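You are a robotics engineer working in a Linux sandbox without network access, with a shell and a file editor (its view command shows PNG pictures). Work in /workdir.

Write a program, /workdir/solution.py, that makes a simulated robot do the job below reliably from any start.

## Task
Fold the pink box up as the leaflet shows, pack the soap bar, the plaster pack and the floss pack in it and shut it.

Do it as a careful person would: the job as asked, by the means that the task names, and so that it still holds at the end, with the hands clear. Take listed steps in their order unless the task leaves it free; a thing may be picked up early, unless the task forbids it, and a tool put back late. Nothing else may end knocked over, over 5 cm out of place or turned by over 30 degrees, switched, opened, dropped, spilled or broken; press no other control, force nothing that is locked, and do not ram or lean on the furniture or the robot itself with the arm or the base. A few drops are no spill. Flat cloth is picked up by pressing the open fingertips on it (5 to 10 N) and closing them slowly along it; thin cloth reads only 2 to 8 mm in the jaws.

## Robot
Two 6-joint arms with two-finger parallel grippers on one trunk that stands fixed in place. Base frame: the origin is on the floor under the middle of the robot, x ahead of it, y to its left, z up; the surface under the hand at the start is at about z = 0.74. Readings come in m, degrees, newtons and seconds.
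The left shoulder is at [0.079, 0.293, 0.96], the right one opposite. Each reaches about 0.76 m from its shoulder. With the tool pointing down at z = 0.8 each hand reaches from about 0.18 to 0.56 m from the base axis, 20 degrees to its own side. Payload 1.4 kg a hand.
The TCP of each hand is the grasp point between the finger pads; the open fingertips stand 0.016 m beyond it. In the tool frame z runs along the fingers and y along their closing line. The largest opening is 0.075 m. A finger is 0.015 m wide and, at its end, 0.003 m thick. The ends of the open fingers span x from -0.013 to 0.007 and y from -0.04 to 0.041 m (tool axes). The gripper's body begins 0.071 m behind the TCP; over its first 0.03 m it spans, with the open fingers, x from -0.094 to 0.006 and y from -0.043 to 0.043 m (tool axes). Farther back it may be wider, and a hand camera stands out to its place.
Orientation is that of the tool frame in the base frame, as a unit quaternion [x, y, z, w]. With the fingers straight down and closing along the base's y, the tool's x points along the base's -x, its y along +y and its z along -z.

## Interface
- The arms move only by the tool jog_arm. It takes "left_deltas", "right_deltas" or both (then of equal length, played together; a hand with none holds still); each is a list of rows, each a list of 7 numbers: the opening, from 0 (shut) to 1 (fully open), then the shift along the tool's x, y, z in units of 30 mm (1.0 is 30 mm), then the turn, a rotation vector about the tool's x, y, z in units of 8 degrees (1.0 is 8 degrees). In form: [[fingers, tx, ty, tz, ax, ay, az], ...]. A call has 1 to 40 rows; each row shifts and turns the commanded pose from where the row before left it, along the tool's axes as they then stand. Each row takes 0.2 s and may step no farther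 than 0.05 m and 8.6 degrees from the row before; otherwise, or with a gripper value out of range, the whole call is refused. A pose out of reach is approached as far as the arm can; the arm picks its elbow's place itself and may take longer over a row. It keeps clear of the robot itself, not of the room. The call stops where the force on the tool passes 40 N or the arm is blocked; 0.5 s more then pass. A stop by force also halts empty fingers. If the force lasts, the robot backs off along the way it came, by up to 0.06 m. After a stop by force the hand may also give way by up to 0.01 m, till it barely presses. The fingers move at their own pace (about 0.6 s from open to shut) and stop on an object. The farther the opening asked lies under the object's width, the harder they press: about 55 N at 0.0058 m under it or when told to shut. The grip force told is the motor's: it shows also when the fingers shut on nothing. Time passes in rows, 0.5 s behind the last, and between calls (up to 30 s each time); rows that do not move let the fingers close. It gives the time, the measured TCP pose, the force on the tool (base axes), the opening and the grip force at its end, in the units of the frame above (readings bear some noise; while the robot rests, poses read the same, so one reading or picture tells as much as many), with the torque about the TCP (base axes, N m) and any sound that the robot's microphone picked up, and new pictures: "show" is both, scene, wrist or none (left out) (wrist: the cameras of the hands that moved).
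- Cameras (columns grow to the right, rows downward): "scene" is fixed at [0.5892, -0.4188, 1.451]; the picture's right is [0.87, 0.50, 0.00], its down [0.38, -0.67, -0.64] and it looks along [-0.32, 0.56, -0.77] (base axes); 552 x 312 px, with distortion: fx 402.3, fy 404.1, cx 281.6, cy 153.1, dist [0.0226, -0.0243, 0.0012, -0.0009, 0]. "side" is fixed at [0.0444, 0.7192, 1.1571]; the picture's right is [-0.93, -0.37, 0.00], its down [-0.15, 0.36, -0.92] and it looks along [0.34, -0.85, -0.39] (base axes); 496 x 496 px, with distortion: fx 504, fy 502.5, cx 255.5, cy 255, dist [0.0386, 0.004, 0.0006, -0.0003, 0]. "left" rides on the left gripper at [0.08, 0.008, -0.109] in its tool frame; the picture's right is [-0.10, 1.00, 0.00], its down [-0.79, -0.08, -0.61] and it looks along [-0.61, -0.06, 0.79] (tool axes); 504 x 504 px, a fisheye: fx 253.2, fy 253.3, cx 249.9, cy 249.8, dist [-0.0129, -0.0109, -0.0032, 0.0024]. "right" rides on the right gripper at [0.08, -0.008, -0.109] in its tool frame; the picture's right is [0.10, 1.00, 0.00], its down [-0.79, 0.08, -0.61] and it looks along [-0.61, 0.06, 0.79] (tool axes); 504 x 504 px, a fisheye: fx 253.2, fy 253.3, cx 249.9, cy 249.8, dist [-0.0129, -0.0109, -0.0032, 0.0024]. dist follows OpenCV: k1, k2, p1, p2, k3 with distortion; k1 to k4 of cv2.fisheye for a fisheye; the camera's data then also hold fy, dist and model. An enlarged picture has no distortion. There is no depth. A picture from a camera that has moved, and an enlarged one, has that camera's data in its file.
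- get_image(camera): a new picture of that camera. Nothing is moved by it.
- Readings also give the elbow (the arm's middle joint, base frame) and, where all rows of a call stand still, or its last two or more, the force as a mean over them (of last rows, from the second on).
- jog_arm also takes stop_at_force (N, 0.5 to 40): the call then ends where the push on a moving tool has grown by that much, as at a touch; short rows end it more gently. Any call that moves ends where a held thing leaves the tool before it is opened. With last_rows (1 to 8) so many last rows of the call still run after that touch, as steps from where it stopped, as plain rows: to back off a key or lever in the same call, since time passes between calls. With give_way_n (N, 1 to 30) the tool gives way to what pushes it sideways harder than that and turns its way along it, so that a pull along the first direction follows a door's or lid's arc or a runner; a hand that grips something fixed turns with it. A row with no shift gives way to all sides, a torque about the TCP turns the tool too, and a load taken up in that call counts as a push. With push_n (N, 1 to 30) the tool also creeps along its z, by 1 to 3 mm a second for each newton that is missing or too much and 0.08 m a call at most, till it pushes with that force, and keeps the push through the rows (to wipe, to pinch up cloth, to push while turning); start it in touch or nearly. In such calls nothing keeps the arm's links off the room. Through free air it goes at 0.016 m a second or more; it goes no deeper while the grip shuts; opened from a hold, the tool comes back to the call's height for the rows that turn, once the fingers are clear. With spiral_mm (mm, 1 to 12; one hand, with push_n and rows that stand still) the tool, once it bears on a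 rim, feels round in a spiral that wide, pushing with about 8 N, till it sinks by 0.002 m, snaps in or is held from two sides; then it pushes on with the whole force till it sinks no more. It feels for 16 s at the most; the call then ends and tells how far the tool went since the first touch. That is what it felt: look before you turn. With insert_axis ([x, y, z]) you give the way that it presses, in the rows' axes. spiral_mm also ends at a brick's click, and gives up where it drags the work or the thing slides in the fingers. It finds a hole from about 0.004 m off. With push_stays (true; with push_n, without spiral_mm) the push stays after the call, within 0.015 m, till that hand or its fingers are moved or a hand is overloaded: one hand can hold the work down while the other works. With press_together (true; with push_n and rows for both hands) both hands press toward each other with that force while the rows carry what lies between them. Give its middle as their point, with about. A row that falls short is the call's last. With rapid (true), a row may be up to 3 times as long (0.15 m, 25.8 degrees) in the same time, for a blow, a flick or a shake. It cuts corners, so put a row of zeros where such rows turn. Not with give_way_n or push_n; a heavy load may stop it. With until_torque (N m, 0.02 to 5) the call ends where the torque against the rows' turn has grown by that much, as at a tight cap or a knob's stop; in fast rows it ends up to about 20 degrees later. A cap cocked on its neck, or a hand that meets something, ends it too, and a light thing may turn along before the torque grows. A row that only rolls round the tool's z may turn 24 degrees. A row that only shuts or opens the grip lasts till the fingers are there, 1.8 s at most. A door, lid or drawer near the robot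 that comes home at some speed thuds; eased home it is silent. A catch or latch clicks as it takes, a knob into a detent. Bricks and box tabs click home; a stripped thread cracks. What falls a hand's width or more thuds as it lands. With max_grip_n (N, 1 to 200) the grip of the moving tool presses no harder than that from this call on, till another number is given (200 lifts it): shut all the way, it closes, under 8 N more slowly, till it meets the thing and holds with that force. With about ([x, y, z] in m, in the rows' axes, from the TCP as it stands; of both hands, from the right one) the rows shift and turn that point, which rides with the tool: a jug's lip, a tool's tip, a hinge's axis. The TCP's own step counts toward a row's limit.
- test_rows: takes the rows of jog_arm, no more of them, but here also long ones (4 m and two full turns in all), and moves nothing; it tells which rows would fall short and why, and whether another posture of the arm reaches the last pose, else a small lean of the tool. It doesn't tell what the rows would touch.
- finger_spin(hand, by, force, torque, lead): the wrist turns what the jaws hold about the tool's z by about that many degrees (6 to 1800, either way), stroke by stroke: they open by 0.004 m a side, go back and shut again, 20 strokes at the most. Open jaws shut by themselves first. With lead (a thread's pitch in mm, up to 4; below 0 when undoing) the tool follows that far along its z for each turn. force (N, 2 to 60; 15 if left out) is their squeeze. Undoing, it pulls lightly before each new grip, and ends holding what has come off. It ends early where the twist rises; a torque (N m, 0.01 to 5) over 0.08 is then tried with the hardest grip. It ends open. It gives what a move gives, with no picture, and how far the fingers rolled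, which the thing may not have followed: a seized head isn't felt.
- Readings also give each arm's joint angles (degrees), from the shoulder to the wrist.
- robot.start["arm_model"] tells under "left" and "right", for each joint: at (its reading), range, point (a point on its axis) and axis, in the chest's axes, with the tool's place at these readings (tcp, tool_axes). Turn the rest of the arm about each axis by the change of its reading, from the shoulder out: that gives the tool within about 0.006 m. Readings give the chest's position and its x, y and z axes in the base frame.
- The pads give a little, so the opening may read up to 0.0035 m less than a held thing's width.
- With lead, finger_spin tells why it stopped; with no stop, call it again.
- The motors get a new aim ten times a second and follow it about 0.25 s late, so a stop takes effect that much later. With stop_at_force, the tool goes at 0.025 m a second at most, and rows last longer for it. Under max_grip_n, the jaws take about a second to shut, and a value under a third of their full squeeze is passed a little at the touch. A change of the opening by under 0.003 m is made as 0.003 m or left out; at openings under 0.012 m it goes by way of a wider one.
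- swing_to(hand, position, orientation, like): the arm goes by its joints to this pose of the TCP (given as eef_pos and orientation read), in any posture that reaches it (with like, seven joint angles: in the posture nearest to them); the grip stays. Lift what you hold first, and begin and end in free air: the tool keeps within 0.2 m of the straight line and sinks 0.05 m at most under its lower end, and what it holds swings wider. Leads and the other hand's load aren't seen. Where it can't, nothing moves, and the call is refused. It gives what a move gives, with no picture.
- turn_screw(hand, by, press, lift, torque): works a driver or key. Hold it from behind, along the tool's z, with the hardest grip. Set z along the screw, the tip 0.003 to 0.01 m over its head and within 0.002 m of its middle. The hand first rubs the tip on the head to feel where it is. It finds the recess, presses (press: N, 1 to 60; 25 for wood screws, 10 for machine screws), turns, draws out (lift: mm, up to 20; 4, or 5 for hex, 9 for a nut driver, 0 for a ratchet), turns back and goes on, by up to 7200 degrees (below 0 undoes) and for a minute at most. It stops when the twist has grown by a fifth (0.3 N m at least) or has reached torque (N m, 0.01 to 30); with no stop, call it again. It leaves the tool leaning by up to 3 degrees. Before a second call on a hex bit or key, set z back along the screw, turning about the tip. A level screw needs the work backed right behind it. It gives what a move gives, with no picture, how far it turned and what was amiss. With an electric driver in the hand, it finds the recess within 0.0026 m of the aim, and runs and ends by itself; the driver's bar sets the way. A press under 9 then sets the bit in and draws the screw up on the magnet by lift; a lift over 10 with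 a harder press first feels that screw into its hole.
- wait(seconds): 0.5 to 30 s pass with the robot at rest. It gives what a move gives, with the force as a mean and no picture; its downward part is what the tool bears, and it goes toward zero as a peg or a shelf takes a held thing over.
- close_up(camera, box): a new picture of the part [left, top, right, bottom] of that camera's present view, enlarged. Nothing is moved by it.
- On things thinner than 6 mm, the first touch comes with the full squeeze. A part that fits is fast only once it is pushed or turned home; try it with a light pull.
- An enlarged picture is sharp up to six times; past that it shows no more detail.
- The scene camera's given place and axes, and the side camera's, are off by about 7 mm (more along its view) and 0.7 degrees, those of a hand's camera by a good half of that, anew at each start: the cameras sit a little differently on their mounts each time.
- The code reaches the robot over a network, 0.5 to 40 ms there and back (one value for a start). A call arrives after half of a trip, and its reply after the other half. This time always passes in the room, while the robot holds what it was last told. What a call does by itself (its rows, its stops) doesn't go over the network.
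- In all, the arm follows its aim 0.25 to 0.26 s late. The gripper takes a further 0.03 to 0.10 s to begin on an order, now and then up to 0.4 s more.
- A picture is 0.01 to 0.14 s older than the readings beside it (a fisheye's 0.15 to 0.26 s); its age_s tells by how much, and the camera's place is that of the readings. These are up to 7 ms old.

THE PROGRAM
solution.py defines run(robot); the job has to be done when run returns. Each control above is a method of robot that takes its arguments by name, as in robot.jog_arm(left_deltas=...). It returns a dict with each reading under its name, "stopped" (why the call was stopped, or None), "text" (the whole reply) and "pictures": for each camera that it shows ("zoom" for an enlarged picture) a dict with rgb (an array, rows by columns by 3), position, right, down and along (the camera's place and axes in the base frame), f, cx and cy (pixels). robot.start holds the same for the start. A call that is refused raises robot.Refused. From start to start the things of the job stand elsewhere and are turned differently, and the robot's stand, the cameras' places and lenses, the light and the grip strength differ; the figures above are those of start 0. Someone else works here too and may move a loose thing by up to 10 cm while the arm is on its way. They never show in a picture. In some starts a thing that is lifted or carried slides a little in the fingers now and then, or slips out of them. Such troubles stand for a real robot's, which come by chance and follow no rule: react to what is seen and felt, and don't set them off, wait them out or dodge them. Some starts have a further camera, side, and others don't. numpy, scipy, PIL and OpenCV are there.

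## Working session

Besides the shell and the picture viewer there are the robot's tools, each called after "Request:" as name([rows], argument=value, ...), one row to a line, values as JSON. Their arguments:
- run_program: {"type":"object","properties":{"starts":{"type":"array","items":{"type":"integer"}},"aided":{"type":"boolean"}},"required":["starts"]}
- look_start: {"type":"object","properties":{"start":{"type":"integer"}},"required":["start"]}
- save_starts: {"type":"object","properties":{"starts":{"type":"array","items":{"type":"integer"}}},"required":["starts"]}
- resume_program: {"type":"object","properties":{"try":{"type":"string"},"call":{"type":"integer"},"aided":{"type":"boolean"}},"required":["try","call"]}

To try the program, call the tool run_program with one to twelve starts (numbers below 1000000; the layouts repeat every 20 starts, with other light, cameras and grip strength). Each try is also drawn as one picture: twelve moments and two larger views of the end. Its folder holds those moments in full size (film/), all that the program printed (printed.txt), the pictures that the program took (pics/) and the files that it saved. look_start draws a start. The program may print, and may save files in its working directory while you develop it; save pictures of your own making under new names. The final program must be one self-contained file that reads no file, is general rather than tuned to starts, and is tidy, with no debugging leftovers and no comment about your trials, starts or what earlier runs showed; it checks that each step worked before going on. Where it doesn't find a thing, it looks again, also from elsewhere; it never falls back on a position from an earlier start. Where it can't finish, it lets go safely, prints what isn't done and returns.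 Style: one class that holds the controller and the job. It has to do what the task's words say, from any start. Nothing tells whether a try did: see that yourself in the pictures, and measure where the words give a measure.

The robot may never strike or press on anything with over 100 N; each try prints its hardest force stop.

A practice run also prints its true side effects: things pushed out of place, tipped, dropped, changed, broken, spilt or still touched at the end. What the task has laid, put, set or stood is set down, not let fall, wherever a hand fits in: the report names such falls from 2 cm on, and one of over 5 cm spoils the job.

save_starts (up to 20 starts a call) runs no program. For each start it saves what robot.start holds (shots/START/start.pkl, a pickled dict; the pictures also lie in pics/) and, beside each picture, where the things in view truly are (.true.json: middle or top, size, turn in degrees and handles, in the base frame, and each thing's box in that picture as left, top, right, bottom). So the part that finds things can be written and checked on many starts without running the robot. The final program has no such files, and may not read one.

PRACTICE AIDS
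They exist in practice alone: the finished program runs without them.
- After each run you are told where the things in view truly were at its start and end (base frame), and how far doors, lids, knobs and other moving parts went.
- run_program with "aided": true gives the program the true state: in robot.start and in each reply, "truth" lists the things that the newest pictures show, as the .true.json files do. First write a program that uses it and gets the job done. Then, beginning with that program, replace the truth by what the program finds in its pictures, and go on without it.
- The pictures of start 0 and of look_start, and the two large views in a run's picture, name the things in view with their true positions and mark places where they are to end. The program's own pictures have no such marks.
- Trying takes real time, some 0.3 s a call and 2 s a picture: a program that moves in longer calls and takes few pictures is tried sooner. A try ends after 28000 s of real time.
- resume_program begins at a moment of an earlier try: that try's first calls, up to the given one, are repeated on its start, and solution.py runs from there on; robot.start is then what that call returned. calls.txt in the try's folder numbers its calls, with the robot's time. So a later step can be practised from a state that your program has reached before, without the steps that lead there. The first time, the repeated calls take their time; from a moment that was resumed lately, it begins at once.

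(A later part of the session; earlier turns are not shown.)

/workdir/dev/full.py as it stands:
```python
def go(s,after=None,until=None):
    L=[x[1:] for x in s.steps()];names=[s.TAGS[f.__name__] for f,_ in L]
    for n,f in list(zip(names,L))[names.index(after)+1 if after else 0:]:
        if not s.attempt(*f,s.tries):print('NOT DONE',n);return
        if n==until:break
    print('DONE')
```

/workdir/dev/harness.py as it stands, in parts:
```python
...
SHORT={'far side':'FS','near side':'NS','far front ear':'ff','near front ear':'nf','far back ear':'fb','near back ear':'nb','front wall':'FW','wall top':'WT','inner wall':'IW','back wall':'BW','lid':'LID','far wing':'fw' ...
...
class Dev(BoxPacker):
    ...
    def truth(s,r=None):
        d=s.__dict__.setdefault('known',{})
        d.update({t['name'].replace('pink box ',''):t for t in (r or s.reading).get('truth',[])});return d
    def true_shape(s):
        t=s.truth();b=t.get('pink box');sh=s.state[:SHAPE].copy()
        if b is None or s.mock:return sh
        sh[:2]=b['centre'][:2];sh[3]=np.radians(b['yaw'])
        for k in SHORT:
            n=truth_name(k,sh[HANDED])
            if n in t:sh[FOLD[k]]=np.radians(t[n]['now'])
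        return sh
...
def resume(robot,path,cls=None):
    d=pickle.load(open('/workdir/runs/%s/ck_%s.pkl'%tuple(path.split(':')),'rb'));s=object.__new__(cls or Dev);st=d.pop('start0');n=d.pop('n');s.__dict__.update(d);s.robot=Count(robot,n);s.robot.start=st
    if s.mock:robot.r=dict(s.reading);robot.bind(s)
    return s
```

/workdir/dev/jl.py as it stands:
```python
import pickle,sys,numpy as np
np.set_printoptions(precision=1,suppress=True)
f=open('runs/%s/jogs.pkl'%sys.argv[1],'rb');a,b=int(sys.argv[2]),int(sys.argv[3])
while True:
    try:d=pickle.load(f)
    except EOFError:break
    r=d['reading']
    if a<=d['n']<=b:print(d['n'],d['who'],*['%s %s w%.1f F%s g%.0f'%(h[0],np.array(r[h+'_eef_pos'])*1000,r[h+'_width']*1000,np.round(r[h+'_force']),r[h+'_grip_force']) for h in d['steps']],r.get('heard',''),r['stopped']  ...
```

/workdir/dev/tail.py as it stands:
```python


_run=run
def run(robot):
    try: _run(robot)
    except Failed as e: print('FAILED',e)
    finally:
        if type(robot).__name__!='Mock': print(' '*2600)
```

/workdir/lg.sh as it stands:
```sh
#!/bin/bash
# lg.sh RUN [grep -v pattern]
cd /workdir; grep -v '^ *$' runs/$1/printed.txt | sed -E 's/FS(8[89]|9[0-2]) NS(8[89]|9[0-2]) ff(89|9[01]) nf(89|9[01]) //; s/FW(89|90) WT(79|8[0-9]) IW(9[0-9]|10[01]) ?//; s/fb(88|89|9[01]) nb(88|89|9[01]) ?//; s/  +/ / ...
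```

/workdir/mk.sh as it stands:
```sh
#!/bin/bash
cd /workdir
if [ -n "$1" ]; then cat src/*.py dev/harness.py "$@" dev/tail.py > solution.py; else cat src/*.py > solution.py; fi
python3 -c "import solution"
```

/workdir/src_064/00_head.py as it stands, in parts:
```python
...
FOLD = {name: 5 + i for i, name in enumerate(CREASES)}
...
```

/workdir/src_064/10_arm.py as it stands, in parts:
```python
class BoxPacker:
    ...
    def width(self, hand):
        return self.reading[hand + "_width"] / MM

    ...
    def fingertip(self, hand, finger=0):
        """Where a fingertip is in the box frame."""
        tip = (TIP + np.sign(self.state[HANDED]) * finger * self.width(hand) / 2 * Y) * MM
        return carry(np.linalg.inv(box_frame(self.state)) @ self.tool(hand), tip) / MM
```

```bash
cd /workdir; for s in 2 3 7 10 11 0; do W=200 ./lg.sh 064_start$s | sed -n '/CKPT packed/,$p' | grep -v '^soap' | head -3; done; cat > dev/a1.py <<'E'
def say(s,tag,*hands):
    t=s.truth();sh=s.true_shape();o='#%d %s'%(s.robot.n,tag[:6])
    for h in hands:o+=' %s%s w%.0f F%s'%(h[0].upper(),np.round(s.fingertip(h,1)).astype(int),s.width(h),np.round(s.reading[h+'_force']).astype(int))
    b=t['pink box'];o+=' b(%.0f %.0f %.0f t%.0f) '%(sh[0]*1000,sh[1]*1000,b['yaw'],b['tilt'])
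    o+=' '.join('%s%.0f'%(SHORT[k],np.degrees(sh[FOLD[k]])) for k in ('back wall','lid','far wing','near wing','flap'))
    print(o.replace('  ',' ').replace('[ ','['),s.reading.get('heard',''),(s.reading.get('stopped') or '')[:60])
Dev.say=say
def run(robot):
    s=resume(robot,'064_start2:packed');s.verbose=2;s.tries=1;go(s,'packed')
E
./mk.sh dev/full.py dev/a1.py
```

```text
1227.7 #764 CKPT packed: box(338 -36 0.0 t0) fb93 nb93 BW41 fw94 nw93 FL60
 look #767 right lower_lid: m[26] err[3.8 -4.2 0. ] -0.1 nb-4 hand[0.3 1.3 1.3]
 look #805 right shut: m[52, 52] err[2.5 -0.6 0. ] 0.3 BW+43 LID-49 FL+25 hand[-0.2 0.1 0.1]
1189.8 #761 CKPT packed: box(337 -42 -1.0 t0) fb94 nb93 BW41 fw92 nw92 FL61
 look #765 right lower_lid: m[33] err[5.9 4.4 0. ] 0.9 FW+3 hand[0.7 0.6 1.1]
 look #803 right shut: m[63, 63] err[5.4 7.8 0. ] 1.6 nb+4 FW+3 BW+42 LID-47 FL+26 hand[-0.2 0.2 0.2]
1155.5 #739 CKPT packed: box(343 -44 1.0 t0) fb92 nb90 BW41 fw93 nw92 FL59
 look #743 right lower_lid: m[16] err[9.4 1.4 0. ] 1.1 nb-4 hand[0.1 0.3 1. ]
 look #781 right shut: m[53, 53] err[8.2 5.5 0. ] 1.2 nb-3 BW+44 LID-53 FL+26 hand[-0.1 0.1 0. ]
1328.3 #837 CKPT packed: box(365 -34 3.0 t0) fb94 nb92 BW39 fw93 nw92 FL58
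 look #840 right lower_lid: m[132, 47] err[-6.5 -7.3 0. ] -1.0 WT+2 BW+7 LID-6 hand[-1.9 1.4 1.2]
 look #877 right shut: m[9] err[-6. -9.8 0. ] -0.6 FW+2 WT+2 BW+48 LID+9 FL-4 hand[0.1 -0.1 -0.1]
1413.5 #868 CKPT packed: box(401 -37 0.0 t0) fb95 nb92 BW41 fw94 nw92 FL58
 look #871 right lower_lid: m[25] err[-4. -3.1 0. ] 0.0 nb-5 WT-5 IW+5 hand[-0.1 1.4 1.5]
 look #908 right shut: m[47, 47] err[-4.4 -0.5 0. ] 0.9 nb-5 WT-5 IW+5 BW+44 LID-51 FL+24 hand[-0. -0. 0.1]
1152.6 #732 CKPT packed: box(341 -46 -1.0 t0) fb94 nb92 BW41 fw92 nw92 FL58
 look #736 right lower_lid: m[29] err[6.6 5. 0. ] 1.3 FW+3 WT-6 IW+6 hand[0.1 0.8 1.6]
 look #773 right shut: m[9] err[9.1 3.9 0. ] 1.9 FW+3 WT-6 IW+6 BW+47 hand[0.1 -0. 0.1]
```

Request:
resume_program(try="064_start2", call=764, aided=true)

```text
start 2: the program ran to its end; ended at 1301 s after 50 calls; force stops 0; side effects: none; picture: runs/065_start2/film.png
truly, at the start (base frame, m): pink box middle [0.304, -0.175, 0.741], turned 6.0 degrees; soap bar middle [0.504, 0.048, 0.75], turned -94.0 degrees; pink box inside top [0.304, -0.174, 0.743], turned 6.0 degrees; plaster pack middle [0.5, -0.296, 0.749], turned 111.0 degrees; floss pack middle [0.489, -0.121, 0.749], turned -79.0 degrees; pink box lid middle [0.284, 0.031, 0.741], turned to 0.0 degrees (shut 90.0, open 0.0); pink box front wall middle [0.315, -0.281, 0.741], turned to -0.0 degrees (shut 90.0, open 0.0); pink box wall top middle [0.317, -0.309, 0.741], turned to -0.0 degrees (shut 90.0, open 0.0); pink box back wall middle [0.294, -0.07, 0.741], turned to -0.0 degrees (shut 90.0, open 0.0); pink box left lid wing middle [0.184, 0.024, 0.741], turned to 0.0 degrees (shut 90.0, open 0.0); pink box inner wall middle [0.32, -0.336, 0.741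], turned to 0.0 degrees (shut 90.0, open 0.0); pink box left front ear middle [0.204, -0.293, 0.741], turned to -0.0 degrees (shut 90.0, open 0.0); pink box lid flap middle [0.275, 0.127, 0.741], turned to 0.0 degrees (shut 90.0, open 0.0); pink box right front ear middle [0.425, -0.271, 0.741], turned to -0.0 degrees (shut 90.0, open 0.0); pink box right lid wing middle [0.384, 0.044, 0.741], turned to 0.0 degrees (shut 90.0, open 0.0); pink box left back ear middle [0.184, -0.081, 0.741], turned to 0.0 degrees (shut 90.0, open 0.0)
truly, at the end (base frame, m): pink box middle [0.338, -0.047, 0.741], turned 0.0 degrees; soap bar middle [0.337, -0.002, 0.753], turned 1.0 degrees; pink box inside top [0.338, -0.045, 0.743], turned 0.0 degrees; plaster pack middle [0.31, -0.075, 0.752], turned -179.0 degrees; floss pack middle [0.376, -0.075, 0.752], turned -180.0 degrees; thread guard middle [0.323, -0.487, 0.756], turned 0.0 degrees; thread guard middle [0.237, -0.487, 0.762], turned 0.0 degrees; guard board middle [0.28, -0.53, 0.752], turned -90.0 degrees; spare wheel middle [0.44, -0.47, 0.752], turned 0.0 degrees; pink box wall top middle [0.339, -0.125, 0.791], turned to 79.8 degrees (shut 90.0, open 0.0); thread guard middle [0.323, -0.573, 0.756], turned 0.0 degrees; thread guard middle [0.237, -0.573, 0.762], turned 0.0 degrees; teal t-shirt middle [0.395, 0.563, 0.762], its own corners (two of the hem, then the upper outer ends) [[0.339, 0.517, 0.757], [0.342, 0.549, 0.741], [0.398, 0.534, 0.741], [0.341, 0.666, 0.741]], the middle of its top edge [0.429, 0.578, 0.744], 23% lying open; pink box left front ear middle [0.281, -0.125, 0.767], turned to 89.6 degrees (shut 90.0, open 0.0); pink box front wall middle [0.339, -0.128, 0.766], turned to 89.5 degrees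 (shut 90.0, open 0.0); pink box inner wall middle [0.339, -0.121, 0.768], turned to 99.2 degrees (shut 90.0, open 0.0)
truly, parts that move: pink box lid turns from 90 (shut) to 0 (open) degrees: 0 at the start, -0.4 to 74.8 on the way, 43.5 at the end; pink box front wall turns from 90 (shut) to 0 (open) degrees: -0 at the start, -0.1 to 90.7 on the way, 89.5 at the end; pink box wall top turns from 90 (shut) to 0 (open) degrees: -0 at the start, -0.4 to 80.6 on the way, 79.8 at the end; pink box back wall turns from 90 (shut) to 0 (open) degrees: -0 at the start, -1 to 90.6 on the way, 74.9 at the end; pink box left lid wing turns from 90 (shut) to 0 (open) degrees: 0 at the start, 0 to 158.4 on the way, 92.6 at the end; pink box inner wall turns from 90 (shut) to 0 (open) degrees: 0 at the start, -0.1 to 126.5 on the way, 99.2 at the end; pink box left front ear turns from 90 (shut) to 0 (open) degrees: -0 at the start, -1.4 to 167.3 on the way, 89.6 at the end; pink box lid flap turns from 90 (shut) to 0 (open) degrees: 0 at the start, 0 to 120.5 on the way, 67.6 at the end
```

```bash
cd /workdir; W=150 ./lg.sh 065_start2 | sed -n '7,44p'
```

```text
#772 lower_ R[-9 -93 26] w11 F[0 -1 -1] b(339 -35 0 t0) BW41 LID0 fw94 nw93 FL60 
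#773 lower_ L[-1 332 62] w26 F[0 0 0] b(339 -35 0 t0) BW41 LID0 fw94 nw93 FL60 
#774 lower_ L[2 139 31] w26 F[0 1 0] b(339 -41 0 t0) BW49 LID0 fw94 nw93 FL60 
#775 lower_ L[-1 120 38] w26 F[0 1 0] b(338 -45 1 t0) BW61 LID0 fw94 nw93 FL60 
#776 lower_ L[-2 108 41] w26 F[0 0 -1] b(338 -45 1 t0) BW71 LID0 fw94 nw93 FL60 
#777 lower_ L[-1 95 43] w26 F[-1 2 -1] b(338 -45 1 t0) BW82 LID1 fw94 nw93 FL60 
#778 lower_ L[-2 85 41] w40 F[0 2 -1] b(338 -45 1 t0) BW91 LID6 fw94 nw93 FL60 
#779 lower_ L[-1 85 44] w60 F[0 3 1] b(338 -45 0 t0) BW91 LID16 fw94 nw93 FL60 
#780 lower_ L[0 84 45] w60 F[0 3 0] b(338 -46 0 t0) BW91 LID26 fw94 nw93 FL60 
#781 lower_ L[0 83 45] w60 F[0 2 1] b(338 -46 0 t0) BW91 LID34 fw94 nw93 FL60 
#782 lower_ L[1 82 46] w60 F[0 2 1] b(338 -46 0 t0) BW91 LID42 fw94 nw93 FL60 
#783 lower_ L[1 81 45] w60 F[1 0 2] b(338 -46 0 t0) BW91 LID50 fw94 nw93 FL60 
#784 lower_ L[1 81 45] w60 F[-1 1 2] b(338 -46 0 t0) BW91 LID57 fw94 nw93 FL60 
#785 lower_ L[1 81 46] w60 F[0 1 1] b(338 -46 0 t0) BW91 LID58 fw94 nw93 FL60 
#786 lower_ R[-17 -124 59] w11 F[0 0 0] b(338 -46 0 t0) BW91 LID58 fw94 nw93 FL60 
#787 tuck_f R[0 -120 104] w0 F[1 0 -1] b(338 -46 0 t0) BW91 LID58 fw94 nw93 FL60 
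#788 tuck_f R[0 -90 105] w0 F[0 -1 1] b(338 -46 0 t0) BW91 LID58 fw94 nw93 FL60 
#789 tuck_f R[0 -83 94] w0 F[-1 -2 2] L[0 82 46] w60 F[-1 0 3] b(338 -46 0 t0) BW90 LID58 fw94 nw93 FL77 
#790 tuck_f R[1 -74 85] w0 F[0 -2 1] L[0 82 46] w60 F[-2 2 2] b(338 -46 0 t0) BW90 LID58 fw94 nw93 FL94 
#791 tuck_f R[1 -66 79] w0 F[0 -3 0] L[0 81 46] w60 F[0 3 2] b(338 -46 0 t0) BW91 LID59 fw94 nw93 FL108 
#792 tuck_f R[1 -59 78] w0 F[-2 -3 -1] L[0 82 47] w60 F[-2 3 3] b(338 -46 0 t0) BW91 LID59 fw94 nw93 FL118 
#793 tuck_f R[1 -59 67] w0 F[0 -1 0] L[0 82 48] w60 F[0 3 2] b(338 -46 0 t0) BW90 LID64 fw94 nw93 FL121 
#794 tuck_f R[1 -63 58] w0 F[1 -1 0] L[0 82 48] w60 F[-1 3 3] b(338 -46 0 t0) BW91 LID68 fw94 nw93 FL118 
#795 tuck_f R[1 -82 55] w0 F[-1 -1 0] L[1 83 49] w60 F[-2 2 7] b(338 -46 0 t0) BW91 LID70 fw94 nw93 FL92 
#796 press_ R[0 -74 80] w0 F[0 -4 -4] b(338 -46 0 t0) BW91 LID60 fw94 nw93 FL98 
#797 press_ R[-3 -72 41] w0 F[0 0 5] L[1 83 53] w60 F[-1 2 6] b(338 -46 0 t0) BW91 LID75 fw94 nw93 FL110 
#799 press_ L[-1 86 111] w60 F[0 0 -1] b(338 -47 0 t0) BW75 LID56 fw94 nw93 FL68 
#800 press_ R[-4 -73 89] w0 F[-1 -1 -2] b(338 -47 0 t0) BW75 LID56 fw94 nw93 FL68 
#801 park L[-31 421 225] w60 F[0 1 0] b(338 -47 0 t0) BW75 LID44 fw94 nw93 FL68 
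#802 shut R[-19 -55 122] w75 F[0 0 0] b(338 -47 0 t0) BW75 LID44 fw94 nw93 FL68 
 look #805 right shut: m[52, 52] err[3.2 -0.4 0. ] 0.5 BW+10 LID-50 FL+25 hand[-0.1 0.1 0.1]
#806 park R[-80 -286 223] w75 F[-1 0 1] b(338 -47 0 t0) BW75 LID44 fw94 nw93 FL68 
#806 MISHAP b(338 -47 0 t0) BW75 LID44 fw94 nw93 FL68 
Mishap: the lid does not stay shut.
#807 let_go L[-26 430 224] w60 F[0 0 1] b(338 -47 0 t0) BW75 LID44 fw94 nw93 FL68 
#808 jaws L[-21 435 224] w75 F[0 -1 0] b(338 -47 0 t0) BW75 LID44 fw94 nw93 FL68 
#809 let_go L[-25 439 269] w75 F[0 -1 -2] b(338 -47 0 t0) BW75 LID44 fw94 nw93 FL68 
#810 let_go R[-80 -285 224] w75 F[-1 0 -1] b(338 -47 0 t0) BW75 LID44 fw94 nw93 FL68 
```

```bash
cd /workdir; W=150 ./lg.sh 065_start2 | sed -n '1,7p'; for s in 0 1 2 3 7 10 11; do n=$(grep -o '#[0-9]* CKPT packed' runs/064_start$s/printed.txt | tr -dc 0-9); echo "== $s"; python3 dev/jl.py 064_start$s $n 2000 | grep 'lower_lid' | grep -v 'w26\|w60\|w40\|w59\|w25\|w39'| cut -c1-80 | tail -n +3 | awk '{printf "%s %s%s %s %s %s%s %s | ",$1,$4,$5,$6,$7,$9,$10,$11}'; echo; done
```

```text
#765 lower_ R[2 -111 86] w11 F[-1 0 0] b(338 -36 0 t0) BW41 LID0 fw94 nw93 FL60 
 look #767 right lower_lid: m[25] err[3.8 -4. 0. ] -0.1 nb-4 hand[0.4 1. 1.3]
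#768 lower_ R[1 -92 69] w11 F[1 -1 -1] b(338 -36 0 t0) BW41 LID0 fw94 nw93 FL60 
#769 lower_ R[1 -87 63] w11 F[0 0 1] b(338 -36 0 t0) BW41 LID0 fw94 nw93 FL60 
#770 lower_ R[0 -80 58] w11 F[0 0 1] b(338 -36 0 t0) BW41 LID0 fw94 nw93 FL60 
#771 lower_ R[-1 -81 57] w11 F[0 0 1] b(338 -36 0 t0) BW41 LID0 fw94 nw93 FL60 
#772 lower_ R[-9 -93 26] w11 F[0 -1 -1] b(339 -35 0 t0) BW41 LID0 fw94 nw93 FL60 
== 0
738 [341.2 -146. 803.8] F[0. -0. | 739 [341.8 -144.1 800.2] F[-0.0. 0.] | 740 [340.8 -144.9 791.4] F[-0.-2. 9.] | 754 [330.8 -177.6 824.3] F[0. -0. | 
== 1
785 [338.7137. 805.3] w11.0 0.1.] g0 | 786 [337.9133.2 800.9] w11.0 0.-1.] g0 | 787 [337.8133.5 801. ] F[0. 0. | 788 [331.4139.6 778.8] w11.0 0.-0. 0.] | 802 [316.9173.7 806.6] w11.0 0.-1. -0.] | 
== 2
769 [337.2 -142.1 811.5] F[-0.-0. 0.] | 770 [336.6 -137.5 806.5] F[0. -0. | 771 [336.7 -137.6 806.6] F[0. -0. | 772 [327.1 -147.1 777.1] F[-0.-1. 0.] | 786 [321.1 -178.6 810.3] F[0. 1. | 821 [339.6 -176.4 836.2] F[0.0. 1.] | 824 [338.1 -158. 816.1] F[-1.-0. 1.] | 825 [337.8 -151.9 811. w11.4F[-0. -1. | 826 [336.2 -149.1 806.3] F[0.0. 0.] | 827 [335.9 -148.2 806.7] F[-0.-0. -0.] | 828 [327.2 -158.7 776.1] F[0. 0. | 842 [321.1 -190. 808.4] F[1. -1. | 
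== 3
767 [336.3 -143.5 797.5] F[0. -0. | 768 [335.7 -141.1 796.2] F[0. -0. | 769 [336.1 -141.1 794.8] F[1.0. 1.] | 770 [322.3 -150.8 763.9] F[0. -1. | 784 [314.1 -182.6 794.8] F[-0.1. -1.] | 819 [333.8 -182.6 823.4] F[0. -0. | 822 [332.2 -162. 804. w11.1F[ 0. | 823 [332.4 -155.5 798. w11.1F[ 0. | 824 [332.7 -150.5 795.4] F[1. -1. | 825 [320.7 -162.1 764.4] F[1. -1. | 839 [310.9 -192.9 796.8] F[-0.-0. 1.] | 
== 7
745 [348.1 -147.1 802.7] F[0. 0. | 746 [348.8 -143.6 797.4] F[-0.-0. 1.] | 747 [348.5 -144. 797.6] F[-1.-1. 0.] | 748 [335.6 -154.1 764.8] F[2. -1. | 762 [327.3 -186.3 797.2] F[0. -0. | 797 [345.3 -182.8 826.4] F[-1.0. 0.] | 800 [343.3 -164.6 806.1] F[-1.0. 1.] | 801 [344.9 -158.4 799.9] F[-0.-0. 1.] | 802 [346. -154.9 797.9] F[-0.-0. 1.] | 803 [332.2 -164.5 767.5] F[0. -0. | 817 [321.9 -195.5 801.2] F[2. 0. | 
== 10
842 [365.5 -134. 809.4] F[2. -0. | 843 [365.3 -131.1 806.8] F[0.0. 0.] | 844 [362. -131.4 797.5] F[1. -3. | 858 [353.4 -167.7 826. w10.6F[ 0. | 
== 11
873 [399.1 -139.9 808.5] F[1. -1. | 874 [399.8 -136. 803.9] F[-0.0. 0.] | 875 [387.1 -143.1 768.8] F[0. -0. | 889 [381.2 -175.7 800.3] F[1. -0. | 924 [401.7 -178. 832.9] F[0. -1. | 927 [400.5 -157.8 813.4] F[0.0. 0.] | 928 [399.4 -152.2 808.1] F[-0.-1. 1.] | 929 [399.4 -147.7 804.3] F[0. -0. | 930 [386. -155.3 769.1] F[0. -0. | 944 [376.8 -186.9 801.4] F[0. 0. | 
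```

```bash
cd /workdir; for s in 0 10; do W=150 ./lg.sh 064_start$s | sed -n '/CKPT back/,/CKPT packed/p' | cut -c1-130; done; cat > dev/slot.py <<'E'
import sys,re,numpy as np
for run in sys.argv[1:]:
    t=open('runs/%s/printed.txt'%run).read();m=re.search(r'\n(soap\(.*)\n.*CKPT packed: box\((\S+) (\S+) (\S+) ',t)
    if not m:continue
    x,y,a=map(float,m.groups()[1:]);c,s=np.cos(np.radians(a)),np.sin(np.radians(a));o=[]
    for n,e,tr in re.findall(r'(\w+)\(([^)]*)\) true\(([^)]*)\)',m[1]):
        p=list(map(float,tr.replace('t','').split()));dx,dy=p[0]-x,p[1]-y;u,v=np.sign(c)*(c*dx+s*dy),-s*dx+c*dy;w=dict(soap=(0,41),plas=(-30,-26),flos=(39,-25))[n]
        o.append('%s(%+.0f %+.0f z%.0f %+.0f t%.0f)'%(n,u-w[0],v-w[1],p[2]-740,(p[3]-a+90)%180-90,p[4]))
    print(run,*o)
E
python3 dev/slot.py 064_start{0,1,2,3,7,10,11} 058_start6
```

```text
1039.7 #656 CKPT back: box(340 -47 -1.0 t0) fb94 nb92 BW41 fw92 nw92 FL58
 sight #660 grasp True sc0.77 plas(507 -16 -91) true(505 -13 749 -90 t0)
 look #670 right put_in: m[21] err[6.8 6.2 0. ] 1.2 FW+3 WT-6 IW+6 hand[-0.4 -0.5 0.4]
 sight #680 pack_good False sc0.93 plas(334 -72 -1) true(324 -75 752 179 t0)
 sight #683 grasp True sc0.98 flos(508 -111 70) true(500 -121 749 -112 t0)
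 look #691 right put_in: m[60, 59] err[6.2 5.5 0. ] 1.3 FW+2 WT-6 IW+6 hand[-0.9 -0.7 0.2]
 look #703 left look_down: m[37] err[6.5 5.5 0. ] 1.2 FW+2 WT-6 IW+6 hand[-0.7 -1.1 0.5]
 look #706 left look_down: m[28] err[6.7 5.5 0. ] 1.2 FW+2 WT-6 IW+6 LID-2 hand[-0.7 -1.2 0.7]
 look #710 right look_down: m[47, 47] err[6.9 5.7 0. ] 1.3 FW+3 WT-6 IW+6 hand[-0.7 0.7 1.7]
 look #713 right look_down: m[34] err[6.9 5.6 0. ] 1.3 FW+3 WT-6 IW+6 LID-2 hand[-0.6 -0.5 0.2]
 sight #714 pack_good False sc1.78 flos(398 -66 -95) true(384 -72 762 -180 t22)
 sight #717 grasp True sc0.91 soap(508 179 -93) true(504 170 750 86 t0)
 look #725 left put_in: m[32] err[6.8 5.5 0. ] 1.3 FW+3 WT-6 IW+6 hand[-0.7 0.3 -0.4]
 sight #732 pack_good True sc0.91 soap(346 3 0) true(338 -1 753 179 t0)
soap(346 3 0) true(338 -1 753 179 t0) plas(334 -72 -1) true(324 -75 752 179 t0) flos(398 -66 -95) true(384 -72 762 -180 t22)
1152.6 #732 CKPT packed: box(341 -46 -1.0 t0) fb94 nb92 BW41 fw92 nw92 FL58
1199.7 #753 CKPT back: box(367 -33 1.0 t0) fb94 nb92 BW41 fw93 nw92 FL58
 sight #757 grasp True sc0.88 plas(559 -109 -92) true(561 -100 749 -90 t0)
 look #765 right put_in: m[18] err[-3.8 -7.4 0. ] -0.4 WT+2 hand[0. -1. 0.1]
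 sight #772 pack_good True sc0.79 plas(331 -71 1) true(334 -63 752 -178 t0)
 sight #776 grasp True sc0.93 soap(508 124 79) true(509 135 750 -100 t0)
1248.0 #781 MISHAP Failed ['pack', 'pack_good', 'put_in', 'carry_path', 'leaning']: box(366 -33 2.0 t0) fb94 nb92 BW40 fw93 nw92 F
Mishap: the left arm cannot reach [0.508, -0.002, 0.829].
 find_box #796 err[7.1 -16.1 0. ] 7.3 WT+2
 sight #799 grasp True sc0.92 soap(507 122 79) true(508 135 750 -101 t0)
 look #809 left put_in: m[74, 52] err[6.8 -15. 0. ] 6.1 WT+2 BW+8 LID-7 hand[1.8 -0.8 0.8]
 sight #818 pack_good True sc0.95 soap(361 -3 9) true(360 4 753 9 t0)
 sight #822 grasp True sc0.97 flos(483 -280 0) true(492 -272 749 1 t0)
 look #830 right put_in: m[179, 136] err[6.3 -14.1 0. ] 6.0 WT+2 BW+9 LID-7 hand[0.5 -0.4 0.1]
 sight #837 pack_good False sc0.77 flos(415 -74 96) true(417 -61 752 10 t0)
soap(361 -3 9) true(361 2 753 9 t0) plas(331 -71 1) true(333 -66 752 -177 t0) flos(415 -74 96) true(417 -61 752 10 t0)
1328.3 #837 CKPT packed: box(365 -34 3.0 t0) fb94 nb92 BW39 fw93 nw92 FL58
064_start0 soap(-4 +4 z13 +0 t0) plas(+14 -3 z12 +0 t0) flos(+4 -0 z22 +1 t22)
064_start1 soap(-3 -3 z13 +0 t0) plas(+0 +2 z12 +0 t0) flos(-2 +0 z12 +0 t0)
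064_start2 soap(-1 +3 z13 +1 t0) plas(+2 -2 z12 +0 t0) flos(-1 -4 z12 +0 t0)
064_start3 soap(-6 +4 z13 -1 t0) plas(-1 -3 z12 +1 t0) flos(-1 -3 z12 +1 t0)
064_start7 soap(-3 +2 z13 +0 t0) plas(+1 +2 z12 +1 t0) flos(-5 -5 z12 +1 t0)
064_start10 soap(-2 -5 z13 +6 t0) plas(-4 -4 z12 +0 t0) flos(+12 -5 z12 +7 t0)
064_start11 soap(-7 +5 z13 +0 t0) plas(-3 -3 z12 -1 t0) flos(-4 -2 z12 +1 t0)
058_start6 soap(-3 +4 z13 +1 t0) plas(-1 +0 z12 +2 t0) flos(-3 -3 z12 +0 t0)
```

```bash
cd /workdir && ls && wc -l src/*.py && cat mk.sh && ls runs | tail -20 && nproc
```

```text
cal1.pkl
cal1.py
cal2.py
dev
geo0.py
handfit.py
l2.sh
last.sh
lg.sh
mk.sh
mk20.sh
mock.py
mont.py
near.sh
pics
rect.py
runs
shots
showtrue.py
solution.py
src
src_049
src_051
src_055
src_058
src_064
src_old
start0
tips.py
tips2.py
tri.py
  400 src/00_head.py
  307 src/10_arm.py
  199 src/20_see.py
  217 src/25_find.py
  323 src/30_fold.py
  125 src/40_lid.py
  115 src/45_pack.py
   57 src/50_job.py
 1743 total
#!/bin/bash
cd /workdir
if [ -n "$1" ]; then cat src/*.py dev/harness.py "$@" dev/tail.py > solution.py; else cat src/*.py > solution.py; fi
python3 -c "import solution"
058_start0
058_start1
058_start2
058_start4
058_start6
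058_start8
059_start2
060_start2
061_start2
062_start2
063_start2
064_start0
064_start1
064_start10
064_start11
064_start13
064_start2
064_start3
064_start7
065_start2
2
```

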